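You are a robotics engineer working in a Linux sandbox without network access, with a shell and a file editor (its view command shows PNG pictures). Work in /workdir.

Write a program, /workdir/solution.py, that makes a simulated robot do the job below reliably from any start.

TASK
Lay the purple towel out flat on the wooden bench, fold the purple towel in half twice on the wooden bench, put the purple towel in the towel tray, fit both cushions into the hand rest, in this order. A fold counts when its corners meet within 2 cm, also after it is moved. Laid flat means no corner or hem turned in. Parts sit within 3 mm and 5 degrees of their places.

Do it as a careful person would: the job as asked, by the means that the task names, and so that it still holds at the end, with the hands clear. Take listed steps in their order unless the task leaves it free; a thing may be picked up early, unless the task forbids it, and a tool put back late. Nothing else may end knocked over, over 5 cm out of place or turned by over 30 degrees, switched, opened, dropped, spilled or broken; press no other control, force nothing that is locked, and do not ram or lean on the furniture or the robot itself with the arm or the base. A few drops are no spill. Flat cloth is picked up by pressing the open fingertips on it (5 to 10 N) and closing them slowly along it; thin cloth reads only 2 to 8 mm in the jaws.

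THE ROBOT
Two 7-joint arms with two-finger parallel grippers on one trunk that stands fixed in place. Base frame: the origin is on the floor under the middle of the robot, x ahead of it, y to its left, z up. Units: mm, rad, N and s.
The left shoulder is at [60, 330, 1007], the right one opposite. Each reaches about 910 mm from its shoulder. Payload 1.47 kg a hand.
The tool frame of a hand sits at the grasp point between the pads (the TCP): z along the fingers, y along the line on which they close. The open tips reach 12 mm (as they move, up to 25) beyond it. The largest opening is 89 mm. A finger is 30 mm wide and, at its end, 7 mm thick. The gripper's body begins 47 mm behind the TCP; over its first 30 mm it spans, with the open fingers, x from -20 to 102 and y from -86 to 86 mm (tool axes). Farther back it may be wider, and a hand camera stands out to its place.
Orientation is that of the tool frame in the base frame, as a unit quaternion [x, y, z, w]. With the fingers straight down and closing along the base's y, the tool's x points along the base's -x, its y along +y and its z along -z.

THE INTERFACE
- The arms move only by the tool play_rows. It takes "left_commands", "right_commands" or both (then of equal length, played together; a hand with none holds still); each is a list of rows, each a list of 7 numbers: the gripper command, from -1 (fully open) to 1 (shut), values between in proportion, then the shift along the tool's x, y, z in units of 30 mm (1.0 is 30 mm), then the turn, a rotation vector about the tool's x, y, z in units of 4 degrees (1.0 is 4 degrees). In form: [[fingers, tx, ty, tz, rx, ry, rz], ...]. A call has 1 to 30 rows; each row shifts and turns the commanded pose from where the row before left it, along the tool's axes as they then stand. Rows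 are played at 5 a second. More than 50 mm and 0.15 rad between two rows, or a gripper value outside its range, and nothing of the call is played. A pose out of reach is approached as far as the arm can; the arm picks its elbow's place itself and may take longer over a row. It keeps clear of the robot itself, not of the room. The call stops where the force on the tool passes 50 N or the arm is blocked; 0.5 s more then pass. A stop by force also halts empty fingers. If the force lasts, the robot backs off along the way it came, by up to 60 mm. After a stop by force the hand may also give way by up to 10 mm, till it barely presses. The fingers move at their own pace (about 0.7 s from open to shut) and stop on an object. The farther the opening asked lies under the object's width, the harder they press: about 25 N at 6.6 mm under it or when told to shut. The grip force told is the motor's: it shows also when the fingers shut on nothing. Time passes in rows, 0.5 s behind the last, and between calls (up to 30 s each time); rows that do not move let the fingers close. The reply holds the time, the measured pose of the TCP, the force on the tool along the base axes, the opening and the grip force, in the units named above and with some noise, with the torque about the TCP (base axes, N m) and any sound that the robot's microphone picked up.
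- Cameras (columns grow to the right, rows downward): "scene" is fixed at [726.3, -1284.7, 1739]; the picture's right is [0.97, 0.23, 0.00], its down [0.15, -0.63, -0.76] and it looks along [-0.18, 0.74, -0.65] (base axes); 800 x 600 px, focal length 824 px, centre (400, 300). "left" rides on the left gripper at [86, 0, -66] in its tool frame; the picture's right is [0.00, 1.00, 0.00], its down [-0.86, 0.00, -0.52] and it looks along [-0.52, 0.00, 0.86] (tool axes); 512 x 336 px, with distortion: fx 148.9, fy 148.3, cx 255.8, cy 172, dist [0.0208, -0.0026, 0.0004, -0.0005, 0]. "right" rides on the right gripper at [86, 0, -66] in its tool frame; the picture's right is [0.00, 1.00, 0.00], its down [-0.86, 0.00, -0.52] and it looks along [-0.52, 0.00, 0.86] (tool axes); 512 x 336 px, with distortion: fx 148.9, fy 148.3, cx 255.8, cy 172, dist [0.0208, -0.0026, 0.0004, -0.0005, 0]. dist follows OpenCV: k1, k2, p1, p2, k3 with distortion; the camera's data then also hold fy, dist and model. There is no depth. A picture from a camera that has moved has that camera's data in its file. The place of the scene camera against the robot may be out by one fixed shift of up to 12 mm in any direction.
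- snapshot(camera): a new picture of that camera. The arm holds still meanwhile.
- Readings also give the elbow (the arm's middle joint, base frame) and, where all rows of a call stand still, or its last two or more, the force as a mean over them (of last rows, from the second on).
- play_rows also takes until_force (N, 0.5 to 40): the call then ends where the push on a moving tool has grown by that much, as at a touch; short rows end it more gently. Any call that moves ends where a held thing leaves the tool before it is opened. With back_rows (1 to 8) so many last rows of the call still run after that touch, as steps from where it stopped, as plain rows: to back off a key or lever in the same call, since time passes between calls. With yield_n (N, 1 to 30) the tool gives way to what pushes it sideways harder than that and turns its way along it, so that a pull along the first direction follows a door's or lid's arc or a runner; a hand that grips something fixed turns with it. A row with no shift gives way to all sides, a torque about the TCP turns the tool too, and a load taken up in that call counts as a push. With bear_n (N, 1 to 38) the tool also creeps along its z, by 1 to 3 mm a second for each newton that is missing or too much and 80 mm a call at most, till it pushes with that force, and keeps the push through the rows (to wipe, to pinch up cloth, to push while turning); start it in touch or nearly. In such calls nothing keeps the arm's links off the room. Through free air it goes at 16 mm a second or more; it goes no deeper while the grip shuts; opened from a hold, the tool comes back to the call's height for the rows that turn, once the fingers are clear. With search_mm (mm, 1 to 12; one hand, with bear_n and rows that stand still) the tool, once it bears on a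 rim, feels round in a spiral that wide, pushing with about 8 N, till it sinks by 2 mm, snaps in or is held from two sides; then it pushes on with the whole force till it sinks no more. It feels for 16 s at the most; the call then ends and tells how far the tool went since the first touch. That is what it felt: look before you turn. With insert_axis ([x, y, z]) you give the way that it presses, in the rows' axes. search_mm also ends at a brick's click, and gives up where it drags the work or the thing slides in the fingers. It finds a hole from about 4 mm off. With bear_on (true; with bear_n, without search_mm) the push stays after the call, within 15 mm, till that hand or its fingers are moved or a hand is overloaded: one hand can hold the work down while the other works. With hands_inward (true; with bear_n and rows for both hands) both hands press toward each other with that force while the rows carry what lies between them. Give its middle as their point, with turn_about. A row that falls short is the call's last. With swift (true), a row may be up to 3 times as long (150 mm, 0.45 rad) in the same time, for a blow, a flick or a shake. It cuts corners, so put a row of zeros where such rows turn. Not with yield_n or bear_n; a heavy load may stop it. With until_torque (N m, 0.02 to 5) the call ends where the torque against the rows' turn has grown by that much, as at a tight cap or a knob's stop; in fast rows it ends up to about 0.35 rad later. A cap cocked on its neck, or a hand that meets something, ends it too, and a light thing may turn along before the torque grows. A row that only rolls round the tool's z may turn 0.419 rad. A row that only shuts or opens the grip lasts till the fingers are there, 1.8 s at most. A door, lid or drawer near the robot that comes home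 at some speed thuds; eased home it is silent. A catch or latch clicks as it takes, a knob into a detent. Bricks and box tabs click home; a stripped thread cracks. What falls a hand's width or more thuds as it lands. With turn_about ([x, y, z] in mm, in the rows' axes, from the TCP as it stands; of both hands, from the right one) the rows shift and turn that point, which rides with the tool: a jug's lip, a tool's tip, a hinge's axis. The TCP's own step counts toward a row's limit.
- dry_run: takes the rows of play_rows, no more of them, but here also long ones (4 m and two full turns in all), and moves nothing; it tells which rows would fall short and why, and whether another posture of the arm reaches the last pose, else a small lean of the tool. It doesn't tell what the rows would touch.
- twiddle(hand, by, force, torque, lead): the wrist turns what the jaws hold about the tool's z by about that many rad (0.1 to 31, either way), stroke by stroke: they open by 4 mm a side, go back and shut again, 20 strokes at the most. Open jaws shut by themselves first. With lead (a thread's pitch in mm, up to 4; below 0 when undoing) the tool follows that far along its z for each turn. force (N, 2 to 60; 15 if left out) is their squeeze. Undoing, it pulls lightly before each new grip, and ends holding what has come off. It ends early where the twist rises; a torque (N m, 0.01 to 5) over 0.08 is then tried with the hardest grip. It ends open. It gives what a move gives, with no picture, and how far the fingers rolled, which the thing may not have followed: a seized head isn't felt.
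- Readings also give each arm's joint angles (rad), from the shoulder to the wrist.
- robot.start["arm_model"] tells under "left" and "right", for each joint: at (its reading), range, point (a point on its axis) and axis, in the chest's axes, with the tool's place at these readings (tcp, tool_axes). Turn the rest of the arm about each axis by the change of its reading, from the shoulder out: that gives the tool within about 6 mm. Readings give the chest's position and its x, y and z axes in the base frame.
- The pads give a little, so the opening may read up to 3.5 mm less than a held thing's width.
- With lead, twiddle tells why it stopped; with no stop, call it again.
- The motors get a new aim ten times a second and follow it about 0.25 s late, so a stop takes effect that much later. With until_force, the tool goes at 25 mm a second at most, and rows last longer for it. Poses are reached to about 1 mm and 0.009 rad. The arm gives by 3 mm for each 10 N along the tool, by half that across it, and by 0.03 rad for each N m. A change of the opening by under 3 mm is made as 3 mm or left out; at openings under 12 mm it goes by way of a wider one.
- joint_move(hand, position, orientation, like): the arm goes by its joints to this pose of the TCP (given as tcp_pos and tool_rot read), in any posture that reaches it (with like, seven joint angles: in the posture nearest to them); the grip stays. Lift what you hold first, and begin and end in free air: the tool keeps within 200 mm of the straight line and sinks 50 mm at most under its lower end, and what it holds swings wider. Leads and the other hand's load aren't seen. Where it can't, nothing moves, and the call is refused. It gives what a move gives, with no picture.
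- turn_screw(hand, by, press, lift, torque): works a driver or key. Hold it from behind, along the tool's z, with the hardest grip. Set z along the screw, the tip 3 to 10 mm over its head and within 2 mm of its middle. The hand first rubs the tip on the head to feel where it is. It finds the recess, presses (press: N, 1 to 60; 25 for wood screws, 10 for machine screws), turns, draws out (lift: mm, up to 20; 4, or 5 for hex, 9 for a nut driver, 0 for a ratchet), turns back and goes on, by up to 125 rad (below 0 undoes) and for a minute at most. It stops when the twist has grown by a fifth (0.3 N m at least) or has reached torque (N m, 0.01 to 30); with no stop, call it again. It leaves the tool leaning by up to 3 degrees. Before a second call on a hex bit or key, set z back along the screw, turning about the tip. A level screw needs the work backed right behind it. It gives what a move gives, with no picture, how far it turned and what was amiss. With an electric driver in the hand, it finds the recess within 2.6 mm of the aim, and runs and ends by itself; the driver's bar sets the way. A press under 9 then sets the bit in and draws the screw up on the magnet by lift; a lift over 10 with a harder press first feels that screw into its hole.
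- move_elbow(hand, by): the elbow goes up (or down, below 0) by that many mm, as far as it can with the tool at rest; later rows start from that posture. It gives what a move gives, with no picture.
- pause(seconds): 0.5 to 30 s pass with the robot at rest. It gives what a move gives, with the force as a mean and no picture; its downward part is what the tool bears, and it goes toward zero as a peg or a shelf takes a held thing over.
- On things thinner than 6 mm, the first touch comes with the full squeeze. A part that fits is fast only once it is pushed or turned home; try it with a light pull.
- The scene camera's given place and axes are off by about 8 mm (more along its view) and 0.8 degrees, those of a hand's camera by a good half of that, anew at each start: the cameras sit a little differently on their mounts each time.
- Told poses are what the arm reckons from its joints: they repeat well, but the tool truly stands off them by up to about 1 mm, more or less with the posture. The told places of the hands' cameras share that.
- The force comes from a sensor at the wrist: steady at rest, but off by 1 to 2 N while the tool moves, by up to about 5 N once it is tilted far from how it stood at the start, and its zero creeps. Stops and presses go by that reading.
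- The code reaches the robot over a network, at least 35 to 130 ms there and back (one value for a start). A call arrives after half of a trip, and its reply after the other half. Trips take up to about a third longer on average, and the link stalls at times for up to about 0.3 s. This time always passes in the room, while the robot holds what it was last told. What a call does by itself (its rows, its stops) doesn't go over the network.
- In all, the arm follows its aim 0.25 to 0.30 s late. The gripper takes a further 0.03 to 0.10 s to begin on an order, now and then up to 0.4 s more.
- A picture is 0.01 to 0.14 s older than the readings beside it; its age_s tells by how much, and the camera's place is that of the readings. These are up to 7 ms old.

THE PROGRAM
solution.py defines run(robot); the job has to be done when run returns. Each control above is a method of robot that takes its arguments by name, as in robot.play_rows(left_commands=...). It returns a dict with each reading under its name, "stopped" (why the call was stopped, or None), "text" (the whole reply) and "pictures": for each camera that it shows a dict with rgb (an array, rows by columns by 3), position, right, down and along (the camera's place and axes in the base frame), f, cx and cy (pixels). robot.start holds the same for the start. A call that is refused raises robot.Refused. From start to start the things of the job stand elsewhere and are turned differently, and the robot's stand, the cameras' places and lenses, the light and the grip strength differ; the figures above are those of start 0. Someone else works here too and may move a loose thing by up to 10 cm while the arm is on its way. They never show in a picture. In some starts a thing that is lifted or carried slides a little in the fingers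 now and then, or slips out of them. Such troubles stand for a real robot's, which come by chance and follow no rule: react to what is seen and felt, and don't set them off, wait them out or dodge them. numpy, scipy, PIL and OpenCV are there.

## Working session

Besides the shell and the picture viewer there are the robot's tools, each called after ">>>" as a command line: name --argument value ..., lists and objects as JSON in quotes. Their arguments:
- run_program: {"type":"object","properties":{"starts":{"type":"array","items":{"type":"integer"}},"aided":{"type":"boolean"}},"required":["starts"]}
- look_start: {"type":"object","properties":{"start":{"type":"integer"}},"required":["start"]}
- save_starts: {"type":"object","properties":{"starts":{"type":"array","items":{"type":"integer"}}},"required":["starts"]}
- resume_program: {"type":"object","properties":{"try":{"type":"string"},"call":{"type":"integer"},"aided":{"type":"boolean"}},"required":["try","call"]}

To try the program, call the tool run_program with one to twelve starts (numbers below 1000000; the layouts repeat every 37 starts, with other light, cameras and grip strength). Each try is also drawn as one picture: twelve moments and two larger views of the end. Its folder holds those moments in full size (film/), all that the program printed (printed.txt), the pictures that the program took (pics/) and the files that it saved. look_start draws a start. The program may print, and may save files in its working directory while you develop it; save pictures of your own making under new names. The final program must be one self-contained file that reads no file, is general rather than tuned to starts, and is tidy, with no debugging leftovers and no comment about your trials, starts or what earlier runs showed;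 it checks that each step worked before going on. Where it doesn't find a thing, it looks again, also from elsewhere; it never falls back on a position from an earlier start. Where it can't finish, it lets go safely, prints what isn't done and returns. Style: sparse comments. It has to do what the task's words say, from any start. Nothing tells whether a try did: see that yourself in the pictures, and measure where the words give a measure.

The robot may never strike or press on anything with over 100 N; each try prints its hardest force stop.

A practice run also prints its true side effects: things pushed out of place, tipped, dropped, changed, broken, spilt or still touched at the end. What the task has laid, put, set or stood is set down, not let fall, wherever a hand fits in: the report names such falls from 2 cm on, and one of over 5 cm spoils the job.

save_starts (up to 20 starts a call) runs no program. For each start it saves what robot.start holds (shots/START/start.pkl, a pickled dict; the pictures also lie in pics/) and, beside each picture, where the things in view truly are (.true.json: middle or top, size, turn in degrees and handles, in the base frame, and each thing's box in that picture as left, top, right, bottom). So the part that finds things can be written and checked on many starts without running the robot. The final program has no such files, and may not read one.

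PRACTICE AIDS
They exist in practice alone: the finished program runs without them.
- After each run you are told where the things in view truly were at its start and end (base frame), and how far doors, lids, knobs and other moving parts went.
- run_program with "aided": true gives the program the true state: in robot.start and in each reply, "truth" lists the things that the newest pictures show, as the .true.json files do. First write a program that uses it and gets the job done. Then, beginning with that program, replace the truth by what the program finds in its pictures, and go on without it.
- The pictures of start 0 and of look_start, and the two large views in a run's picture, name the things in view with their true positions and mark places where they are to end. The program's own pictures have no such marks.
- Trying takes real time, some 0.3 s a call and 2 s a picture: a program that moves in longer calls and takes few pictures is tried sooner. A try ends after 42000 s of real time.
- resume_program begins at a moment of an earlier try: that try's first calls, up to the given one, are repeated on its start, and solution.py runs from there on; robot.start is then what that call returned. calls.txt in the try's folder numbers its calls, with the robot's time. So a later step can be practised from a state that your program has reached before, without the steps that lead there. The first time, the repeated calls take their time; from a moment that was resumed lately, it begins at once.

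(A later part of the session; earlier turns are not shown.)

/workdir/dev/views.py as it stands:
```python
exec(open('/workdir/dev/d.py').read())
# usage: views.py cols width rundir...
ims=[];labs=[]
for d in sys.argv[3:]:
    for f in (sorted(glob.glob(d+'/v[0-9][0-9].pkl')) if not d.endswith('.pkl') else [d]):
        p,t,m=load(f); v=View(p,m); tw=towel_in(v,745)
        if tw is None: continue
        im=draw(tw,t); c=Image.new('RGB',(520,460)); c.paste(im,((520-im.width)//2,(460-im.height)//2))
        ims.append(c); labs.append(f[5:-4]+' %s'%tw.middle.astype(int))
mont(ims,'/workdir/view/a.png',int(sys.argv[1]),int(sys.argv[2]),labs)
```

```bash
cd /workdir; for s in 0 3 4 30; do echo "== $s"; grep -E "shut|^\* |FLAT|Error|Unfin|look|strip|packet|TXT" runs/014_start$s/log.txt | cut -c1-230; done; python3 dev/views.py 7 270 runs/014_start0 runs/014_start3 runs/014_start4 runs/014_start30
```

```text
== 0
[2] look v01 area 0.26 [([421, 156], 0.0), ([427, 106], 0.0), ([462, 35], 0.04), ([513, 39], 0.0), ([575, 52], 0.28), ([609, 108], 0.03), ([511, 243], 0.0), ([457, 253], 0.01), ([414, 208], 0.0)]
* sides [219.4 140.8 163.3  94.2] 28.0
* drag left [593.9 106.9] [ 481.9 -133.5] 7 -102 False
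* raise right 22
* raised right 8
[6] shut t=19.6 wall=136 l [596.5 107.5 767.3   7.1   0.2   0. ] sw14 F[-0.3  1.4  6.6] w8.8 g9
* swivel left 32.64540496365872 [ 479.2 -134.6  770.7  -94.5   -0.2    0. ]
[13] look v02 area 0.44 [([408, -143], 0.68), ([468, -155], 0.11), ([654, 57], 0.84), ([444, 206], 0.0), ([445, 165], 0.0), ([431, 105], 0.0), ([426, 98], 0.0), ([424, 18], 0.0)]
* sides [352.   62.2 280.3 236.1] inf
* spread [(array([618.6,  55.8]), -88, 43, True), (array([ 455.6, -121.8]), 22, 23, True)] False
[16] shut t=42.1 wall=317 l [621.8  54.1 767.7 -88.4   0.4  -0.2] sw1 F[ 0.7 -0.7  7. ] w4.4 g24 r [ 456.4 -119.8  772.8   22.     0.2    0. ] sw2 F[-1.4  1.   8.2] w3.6 g25
   TXT[18] ['touch']
[24] look v03 area 0.86 [([397, -119], 0.12), ([627, -184], 0.96), ([679, 198], 0.56), ([402, 207], 1.0), ([391, -70], 0.0), ([383, -81], 0.0)]
* sides [327.7 257.  389.7 278. ] 20.8
* spread [(array([427.2, 181.5]), -137, 92, True), (array([ 614.6, -151.3]), 21, -156, True)] True
[27] shut t=72.5 wall=584 l [ 428.7  182.1  768.2 -136.6   -0.1   -0.1] sw2 F[-1.1  1.6  6.9] w4.1 g9 r [ 618.  -151.3  768.6   21.2    0.4    0.3] sw2 F[ 1.1 -1.4  6.7] w4.4 g3
   TXT[28] ['stopped in row 11 (right hand): the held thing left the tool; the commanded pose is now the measured one']
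* raise right 22
* raised right 7
[36] look v04 area 0.37 [([349, -141], 0.97), ([456, -172], 0.0), ([474, -178], 0.02), ([506, -149], 0.0), ([563, 89], 0.0), ([526, 126], 0.07), ([343, 16], 0.25)]
* sides [156.4 145.7 359.6 272.9] 46.3
* drag left [ 372.8 -113.9] [500. 240.] -41 -149 True
[39] shut t=96.3 wall=769 l [ 374.6 -116.9  767.4  -41.1    0.3   -0.5] sw0 F[-1.1 -0.6  7.2] w4.8 g25
[45] look v05 area 0.30 [([384, 78], 0.0), ([587, 42], 0.01), ([619, 95], 0.13), ([535, 221], 0.14), ([509, 266], 0.62), ([379, 185], 0.0), ([344, 133], 0.52)]
* sides [ 85.5 221.1 242.3 205.3] 40.2
* drag left [499.2 231.9] [ 481.9 -133.5] -16 -163 True
* raise left 62
* raised left 16
[49] shut t=120.8 wall=934 l [501.4 231.8 767.9 -15.9   0.5  -0.3] sw5 F[-1.   1.4  7.6] w4.4 g25
* swivel left 34.23012907584214 [ 480.9 -158.9  772.9 -178.6   -0.1    0.3]
[56] look v06 area 0.27 [([439, -148], 0.38), ([516, -159], 0.0), ([509, 92], 1.0)]
* sides [189.   60.4 259.2 113.5] 38.4
* spread [(array([505.8,  56.6]), -6, 141, True), (array([ 469.9, -128.8]), 124, -79, True)] True
[59] shut t=151.1 wall=1242 l [508.3  57.7 768.1  -5.8   0.2   0.1] sw7 F[-0.5  2.1  6.7] w3.2 g8 r [ 470.6 -128.5  770.1  123.5    0.1    0.4] sw2 F[-0.8 -0.3  7. ] w3.6 g7
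   TXT[61] ['the left forearm leant on something, up to 71 N', 'stopped in row 18 (left hand): the arm was blocked (forearm on something outside); the commanded pose is now the measured one']
    C=cloth.flatten(); log('FLAT', C.ravel())
    raise Unfinished("the towel does not lie flat")
<run_path>.Unfinished: the towel does not lie flat
== 3
* raise right 22
* raised right 3
[3] look v01 area 0.25 [([401, 345], 0.0), ([407, 299], 0.0), ([406, 287], 0.0), ([502, 213], 0.34), ([553, 240], 0.0), ([592, 282], 0.08), ([441, 439], 0.29), ([391, 389], 0.0), ([402, 391], 0.0)]
* sides [149.8 154.9 156.5 135.8] 24.6
* drag left [576.5 282.2] [ 481.9 -133.5] 1 -91 False
[6] shut t=19.8 wall=112 l [577.  282.3 764.9   0.6   0.    0. ] sw2 F[-0.1  0.5  7. ] w7.1 g4
* raise left 12
* raised left 3
[13] look v02 area 0.53 [([485, -128], 0.0), ([503, -142], 0.03), ([667, 176], 0.97), ([430, 244], 0.6), ([407, 192], 0.0), ([392, 129], 0.32)]
* sides [368.9  28.1 356.4 240.3] inf
* spread [(array([632.6, 167.2]), -75, 30, True), (array([ 498.7, -127.6]), -74, 29, False)] False
[16] shut t=46.0 wall=292 l [634.9 167.  768.2 -74.5   0.4  -0. ] sw7 F[-0.6  0.5  7.5] w4.4 g20 r [ 499.  -127.5  764.7  -73.5    0.    -0. ] sw12 F[-4.3  0.   7.7] w6.5 g9
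   TXT[18] ['touch']
* raise right 15
* raised right 0
[25] look v03 area 0.97 [([402, -135], 0.99), ([665, -143], 0.74), ([675, 250], 0.57), ([400, 264], 1.0)]
* sides [399.1 265.  394.8 276.8] 7.9
* spread [(array([423.8, 237.2]), -140, 95, True), (array([ 426.5, -108.8]), 139, -94, True)] True
[28] shut t=79.6 wall=561 l [ 425.4  237.8  768.3 -139.8   -0.1   -0.3] sw5 F[-1.1  1.8  7.2] w4.1 g6 r [ 427.3 -108.5  767.7  138.8    0.     0.4] sw3 F[-1.4 -1.1  7.1] w4.1 g5
   TXT[30] ['touch']
* raise left 13
* raised left 3
[37] look v04 area 1.00 [([395, -145], 0.99), ([675, -147], 0.98), ([678, 249], 0.95), ([408, 252], 0.85)]
* sides [399.6 280.2 397.5 272.7] 3.9
FLAT [ 407.4  253.7  394.8 -145.7  675.  -147.9  680.1  249.6]
* raise right 16
* raised right 5
[41] shut t=106.9 wall=773 l [647.2 233.  767.8  89.4   0.2  -0. ] sw7 F[-0.6  0.7  7.2] w4.4 g21 r [ 644.  -129.   768.2  -90.5    0.4   -0.1] sw5 F[-0.6  0.6  7.6] w3.2 g21
[50] look v05 area 0.51 [([401, -146], 0.05), ([422, -157], 0.0), ([533, -159], 0.78), ([546, 257], 0.45), ([406, 251], 0.87)]
strip [ 408.   251.4  400.9 -144.4  531.3 -156.2  544.1  252.8]
* raise right 18
* raised right 6
[54] shut t=127.2 wall=933 l [456.1 210.6 770.2  -1.    0.3  -2.8] sw4 F[1.1 1.9 9.2] w12.8 g19
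[63] look v06 area 0.28 [([396, -154], 0.17), ([543, -152], 0.96), ([543, 48], 0.76), ([394, 57], 0.93)]
packet [ 397.    55.8  398.5 -153.1  541.9 -151.8  539.8   47.1]
[67] shut t=145.6 wall=1124 r [461.  -98.  776.4   0.3   0.8   5.4] sw3 F[-0.5 -1.3 12.3] w17.7 g20
* raise left 31
* raised left 12
== 4
* raise right 22
* raised right 4
[3] look v01 area 0.30 [([394, 99], 0.0), ([406, 50], 0.0), ([444, -17], 0.06), ([511, -1], 0.0), ([556, 10], 0.09), ([594, 64], 0.14), ([531, 197], 0.0), ([429, 245], 0.78), ([379, 149], 0.0)]
* sides [269.2 146.9 173.1 112. ] 30.8
* drag right [578.7  62.4] [ 500. -140.] 7 -92 False
* raise right 15
* raised right 5
[7] shut t=21.4 wall=112 r [580.3  62.6 764.7   6.8   0.5   0. ] sw12 F[-0.2 -2.   6.7] w6.0 g3
[13] look v02 area 0.41 [([387, 156], 0.0), ([396, 96], 0.0), ([404, 71], 0.0), ([404, 57], 0.0), ([533, -148], 0.35), ([534, 230], 0.94), ([385, 159], 0.0)]
* sides [309.9  35.2 367.5 164.8] inf
* spread [(array([519.8, 197.3]), -25, -20, True), (array([ 525.1, -113.5]), 14, 31, True)] False
* raise right 20
* raised right 9
[17] shut t=41.7 wall=258 l [522.3 197.7 768.3 -24.7   0.2  -0.2] sw10 F[-0.2  1.5  7. ] w3.2 g28 r [ 526.6 -112.1  768.6   13.8    0.5   -0.1] sw1 F[0.  1.1 6.7] w3.6 g28
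   TXT[19] ['touch']
[25] look v03 area 0.99 [([404, -147], 0.74), ([671, -147], 0.86), ([670, 247], 0.45), ([393, 247], 0.99)]
* sides [396.4 272.  396.5 277.9] 6.0
* spread [(array([418.4, 222. ]), -136, 91, True), (array([ 427.8, -120.4]), 139, -94, True)] True
[28] shut t=72.2 wall=529 l [ 419.4  222.2  768.2 -136.2    0.4    0.2] sw0 F[-0.4  2.1  6.6] w4.0 g7 r [ 428.5 -118.1  767.8  139.5    0.5    0.6] sw2 F[-0.4 -1.   7.4] w4.0 g28
   TXT[30] ['touch']
[36] look v04 area 0.99 [([402, -147], 0.82), ([679, -152], 0.9), ([684, 244], 0.99), ([413, 249], 0.87)]
* sides [398.3 279.6 399.  273.6] 4.8
FLAT [ 412.   249.7  400.5 -148.4  680.  -154.5  685.5  244.5]
* raise right 14
* raised right 4
[40] shut t=102.1 wall=787 l [653.  227.  768.1  88.7   0.4   0.4] sw2 F[-0.9 -0.6  7. ] w4.0 g28 r [ 649.7 -134.8  768.6  -91.3    0.7    0.3] sw5 F[0.9 0.5 6.7] w4.4 g8
[49] look v05 area 0.51 [([403, -153], 0.26), ([537, -164], 0.32), ([550, 251], 0.65), ([410, 246], 0.98)]
strip [ 412.   245.8  407.8 -149.5  535.4 -158.5  549.   247.7]
* raise right 17
* raised right 7
[53] shut t=121.3 wall=941 l [434.4 196.  771.5  -0.7   0.5  -0.3] sw1 F[ 1.2 -1.6  9.8] w8.8 g28
[62] look v06 area 0.28 [([405, -160], 0.77), ([547, -152], 0.99), ([543, 49], 0.9), ([395, 55], 0.91)]
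packet [ 398.1   53.6  404.2 -158.   546.4 -152.1  540.    47.9]
   TXT[64] ['the left forearm leant on something, up to 36 N', 'stopped in row 6 (left hand): the arm was blocked (forearm on something outside); the commanded pose is now the measured one']
* raise right 14
* raised right 3
   TXT[74] ['the left forearm leant on something, up to 45 N', 'stopped in row 4 (left hand): the arm was blocked; the commanded pose is now the measured one']
== 30
[2] look v01 area 0.29 [([336, 423], 0.0), ([338, 399], 0.0), ([426, 298], 0.59), ([475, 330], 0.0), ([520, 365], 0.0), ([402, 562], 0.7), ([332, 492], 0.0), ([340, 487], 0.0)]
* sides [246.8 171.1 162.6 103.6] 30.6
* drag left [504.5 366.8] [ 481.9 -133.5] -6 -78 False
[5] shut t=17.8 wall=114 l [507.  367.9 768.4  -5.5   0.    0.3] sw1 F[0.  0.1 7. ] w8.3 g8
* raise left 13
* raised left 2
[14] look v02 area 0.59 [([404, -152], 0.37), ([473, -156], 0.07), ([657, 26], 0.88), ([487, 247], 0.86), ([385, 166], 0.26), ([374, 100], 0.0)]
* sides [319.8 312.  278.4 123.3] 25.3
* spread [(array([485.3, 211.6]), -3, 138, True), (array([ 464.9, -143.5]), 123, -168, False)] True
[17] shut t=46.5 wall=356 l [487.3 211.4 768.8  -3.1   0.3  -0.4] sw3 F[0.4 1.  7.1] w3.2 g8 r [ 466.2 -141.1  769.2  122.8    0.2    0.6] sw0 F[0.2 0.9 8.1] w8.0 g21
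[27] look v03 area 0.42 [([503, -60], 0.35), ([665, -172], 0.0), ([706, -167], 0.0), ([731, -144], 0.06), ([728, 203], 0.0), ([528, 30], 0.0)]
* sides [100.5 249.2 369.1 258.2] 19.1
* drag right [ 676.3 -160.7] [439.4 145. ] 47 -83 False
[30] shut t=77.9 wall=636 r [ 676.4 -158.6  770.6   47.5    0.3    0.1] sw0 F[-0.4  0.6  6.7] w9.9 g22
[36] look v04 area 0.34 [([418, 136], 0.0), ([482, -47], 0.04), ([520, -51], 0.26), ([548, -19], 0.0), ([729, 206], 0.0), ([422, 170], 0.04)]
* sides [292.5 298.4 102.4 345.1] 48.5
* drag right [450.5 146.9] [ 500. -140.] 50 115 True
* raise right 32
* raised right 11
[40] shut t=103.3 wall=852 r [451.9 149.5 774.7  49.8   0.5   0.5] sw11 F[-0.5  0.1  6.9] w0.3 g0
[45] look v05 area 0.34 [([420, 120], 0.0), ([487, -45], 0.0), ([515, -47], 0.06), ([550, -20], 0.0), ([729, 205], 0.0), ([432, 167], 0.0)]
* sides [278.9 296.3 101.5 325.9] 43.6
* drag left [720.9 191.7] [ 481.9 -133.5] 59 -170 False
   TXT[48] ['stopped in row 3 (left hand): the held thing left the tool; the commanded pose is now the measured one']
[48] shut t=118.1 wall=928 l [721.9 192.3 766.2  59.2   0.2  -0. ] sw1 F[-0.1  0.   0.9] w26.4 g0
* raise left 27
* raised left 8
[55] look v06 area 0.27 [([422, -50], 0.0), ([439, -62], 0.0), ([467, -118], 0.0), ([590, -74], 0.01), ([566, 22], 0.0), ([481, 174], 0.01), ([452, 145], 0.0), ([442, 126], 0.0)]
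* sides [291.3 128.6 240.4  46. ] inf
* drag left [ 476.3 -105.9] [500. 240.] 55 -144 False
[58] shut t=146.5 wall=1144 l [ 475.8 -105.8  765.7   55.3    0.1   -0.1] sw3 F[-1.9  2.1  6.9] w6.1 g3
    C=cloth.flatten(); log('FLAT', C.ravel())
    raise Unfinished("the towel does not lie flat")
<run_path>.Unfinished: the towel does not lie flat
```

View /workdir/view/a.png

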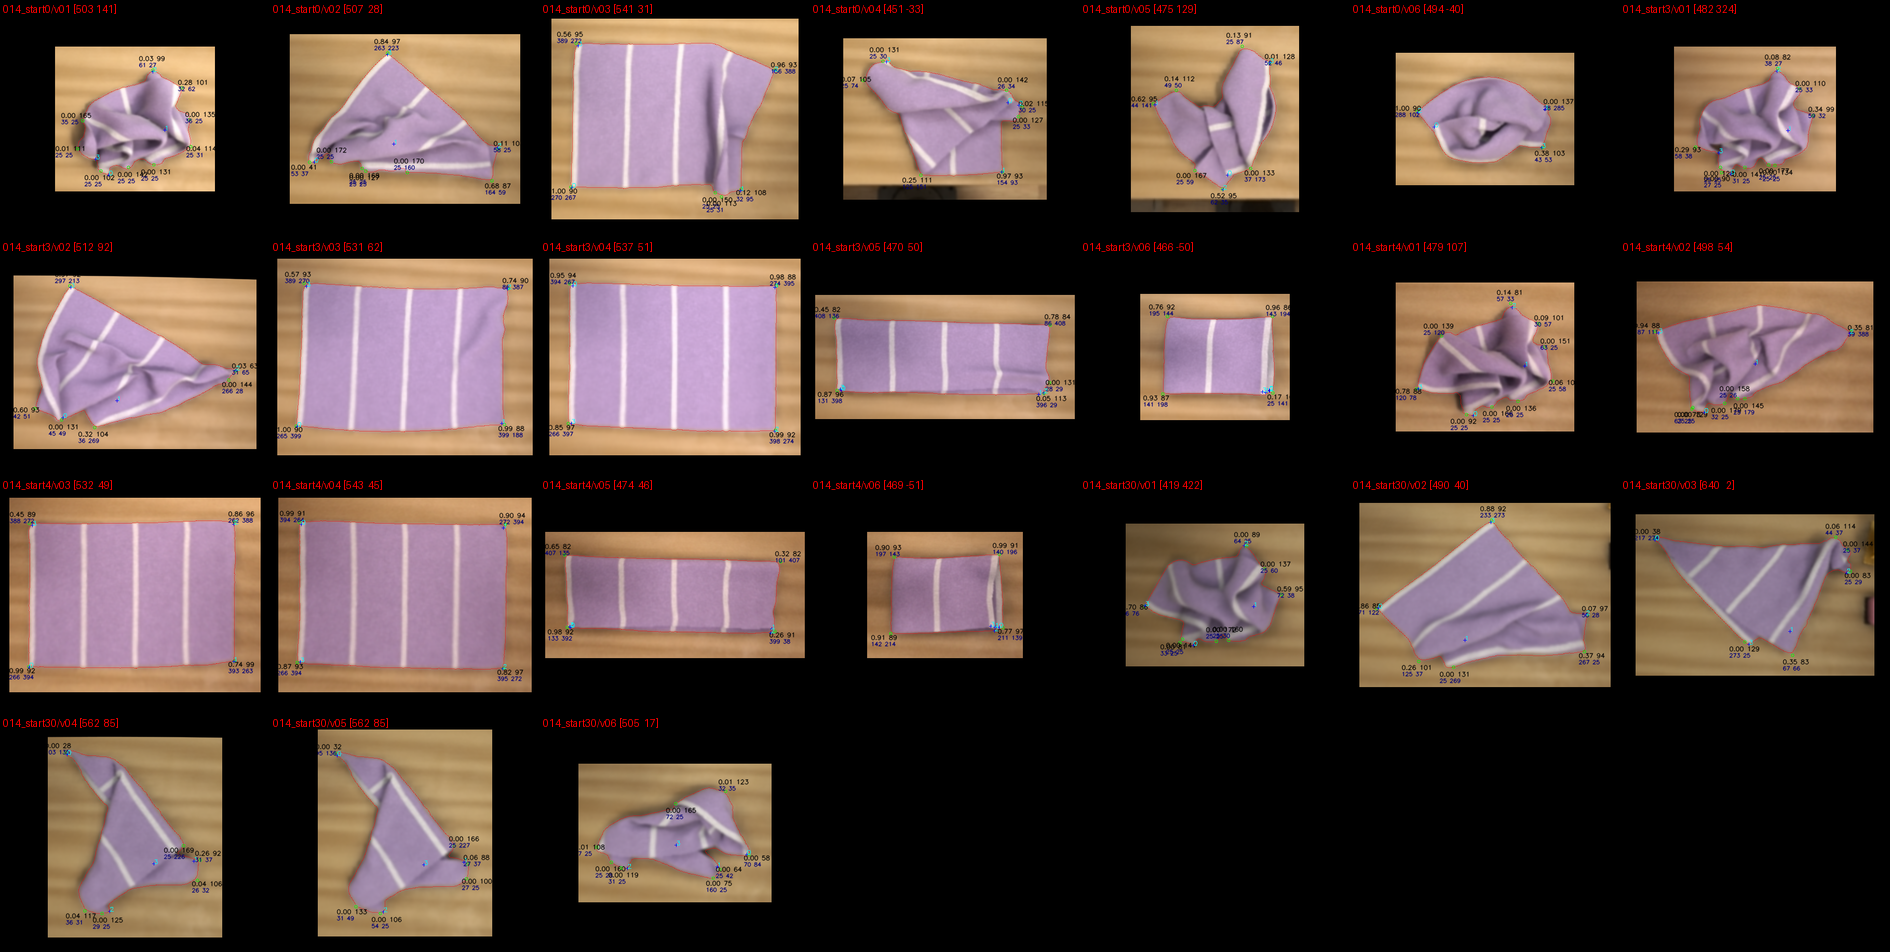

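```bash
cd /workdir; sed -n '/packet/,$p' runs/014_start4/log.txt | grep -v "^       T" | cut -c1-260; echo; grep -n "" runs/014_start4/calls.txt | sed -n '56,80p' | cut -c1-160; echo; sed -n '/look v06/,$p' runs/014_start0/log.txt | cut -c1-260 | head -30; ls runs/014_start4 runs/014_start4/film
```

```text
packet [ 398.1   53.6  404.2 -158.   546.4 -152.1  540.    47.9]
   TXT[64] ['the left forearm leant on something, up to 36 N', 'stopped in row 6 (left hand): the arm was blocked (forearm on something outside); the commanded pose is now the measured one']
[65] hang t=135.9 wall=1057
[68] above t=139.9 wall=1070
[70] in t=143.1 wall=1081 r [ 513.9 -603.5  794.6   90.2    0.    -0.2] sw14 F[-0.5  0.  -0.4] w66.8 g0
[72] released t=146.2 wall=1092 r [ 547.2 -604.   865.6   90.2    0.1   -0.1] sw13 F[-0.2 -0.4  0. ] w70.0 g0
* raise right 14
* raised right 3
   TXT[74] ['the left forearm leant on something, up to 45 N', 'stopped in row 4 (left hand): the arm was blocked; the commanded pose is now the measured one']
[77] end t=149.4 wall=1106 r [ 526.  -598.1  872.2   78.     1.7    0.1] sw3 F[-0.3  0.  -0.3] w88.8 g0

56:56 123.6 s snapshot
57:57 125.8 s play_rows
58:58 125.9 s snapshot
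59:59 127.7 s play_rows
60:60 128.8 s play_rows
61:61 130.2 s play_rows
62:62 130.2 s snapshot
63:63 130.4 s snapshot
64:64 132.9 s play_rows
65:65 135.9 s play_rows
66:66 136.0 s snapshot
67:67 136.0 s snapshot
68:68 139.9 s play_rows
69:69 140.0 s snapshot
70:70 143.1 s play_rows
71:71 144.9 s play_rows
72:72 146.2 s play_rows
73:73 147.4 s joint_move
74:74 149.4 s play_rows
75:75 149.5 s snapshot
76:76 149.6 s snapshot
77:77 149.6 s snapshot

[56] look v06 area 0.27 [([439, -148], 0.38), ([516, -159], 0.0), ([509, 92], 1.0)]
       T [[480, 59, 749], [514, -154, 761], [508, 91, 748], [440, -148, 748]] open 0.26 top 797
* sides [189.   60.4 259.2 113.5] 38.4
* spread [(array([505.8,  56.6]), -6, 141, True), (array([ 469.9, -128.8]), 124, -79, True)] True
[58] press t=144.7 wall=1140 l [508.8  78.8 765.9  -6.4   0.2  -0.4] sw7 F[-2.1 -0.7  5.4] w49.6 g1 r [ 451.1 -141.2  769.6  123.5    0.2    0.1] sw1 F[ 0.  -0.6  3.7] w49.1 g0
       T [[479, 59, 749], [519, -152, 760], [508, 91, 746], [442, -148, 749]] open 0.26 top 796
[59] shut t=151.1 wall=1242 l [508.3  57.7 768.1  -5.8   0.2   0.1] sw7 F[-0.5  2.1  6.7] w3.2 g8 r [ 470.6 -128.5  770.1  123.5    0.1    0.4] sw2 F[-0.8 -0.3  7. ] w3.6 g7
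       T [[480, 61, 750], [522, -150, 759], [507, 58, 749], [472, -129, 749]] open 0.24 top 797
[60] lifted t=155.0 wall=1284 l [ 338.7  150.  1050.   106.7   -0.3   -0. ] sw6 F[ 0.1  0.2 -0.9] w2.7 g7 r [ 338.4  -48.3 1050.7   60.7   -0.    -0.2] sw1 F[-0.3 -0.2  0.1] w2.7 g4
       T [[347, 33, 773], [315, 234, 776], [339, 149, 1032], [338, -49, 1030]] open 0.22 top 1032
   TXT[61] ['the left forearm leant on something, up to 71 N', 'stopped in row 18 (left hand): the arm was blocked (forearm on something outside); the commanded pose is now the measured one']
[61] taut t=160.3 wall=1328 l [ 341.2  226.8 1052.   105.8   -0.3    0.9] sw11 F[ 0.1  0.1 -0.9] w2.7 g7 r [ 340.6 -132.2 1055.    60.7   -0.1   -0.1] sw1 F[0.2 0.3 0.2] w2.7 g4
       T [[420, -124, 774], [352, 250, 767], [341, 226, 1033], [340, -133, 1035]] open 0.14 top 1035
[62] laid t=164.5 wall=1373 l [650.2 227.3 773.4 135.   -0.4   0.2] sw13 F[ 0.  -0.2 -0.9] w2.7 g7 r [ 650.7 -125.3  774.3   45.1   -0.2    0.2] sw5 F[ 0.  -0.4  1.5] w2.7 g4
       T [[400, -147, 743], [390, 251, 743], [651, 227, 755], [650, -126, 754]] open 0.93 top 758
[64] released t=167.7 wall=1397 l [665.6 244.1 842.6 135.    0.    0.1] sw13 F[ 0.1  0.  -0.1] w50.3 g0 r [ 666.5 -141.9  843.3   45.1   -0.2    0.2] sw6 F[-0.1  0.   0.3] w49.6 g0
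       T [[400, -146, 743], [392, 251, 743], [664, 238, 746], [666, -140, 743]] open 0.97 top 749
Traceback (most recent call last):
  File "solution.py", line 840, in run
    C=cloth.flatten(); log('FLAT', C.ravel())
  File "solution.py", line 712, in flatten
    raise Unfinished("the towel does not lie flat")
<run_path>.Unfinished: the towel does not lie flat

[64] end t=167.7 wall=1397 l [665.6 244.1 842.6 135.    0.    0.1] sw13 F[ 0.1  0.  -0.1] w50.3 g0 r [ 666.5 -141.9  843.3   45.1   -0.2    0.2] sw6 F[-0.1  0.   0.3] w49.6 g0
       T [[400, -146, 743], [392, 251, 743], [664, 238, 746], [666, -140, 743]] open 0.97 top 749
runs/014_start4:
above.pkl
calls.txt
down2.pkl
ends.pkl
film
film.png
final.pkl
finals.pkl
hang.pkl
hangr.pkl
log.txt
mid2.pkl
mid2s.pkl
midl.pkl
midr.pkl
mount.pkl
pics
printed.txt
solution.py
v01.pkl
v02.pkl
v03.pkl
v04.pkl
v05.pkl
v06.pkl

runs/014_start4/film:
00_0s.png
01_14s.png
02_34s.png
03_46s.png
04_58s.png
05_81s.png
06_94s.png
07_115s.png
08_124s.png
09_130s.png
10_147s.png
11_150s.png
```

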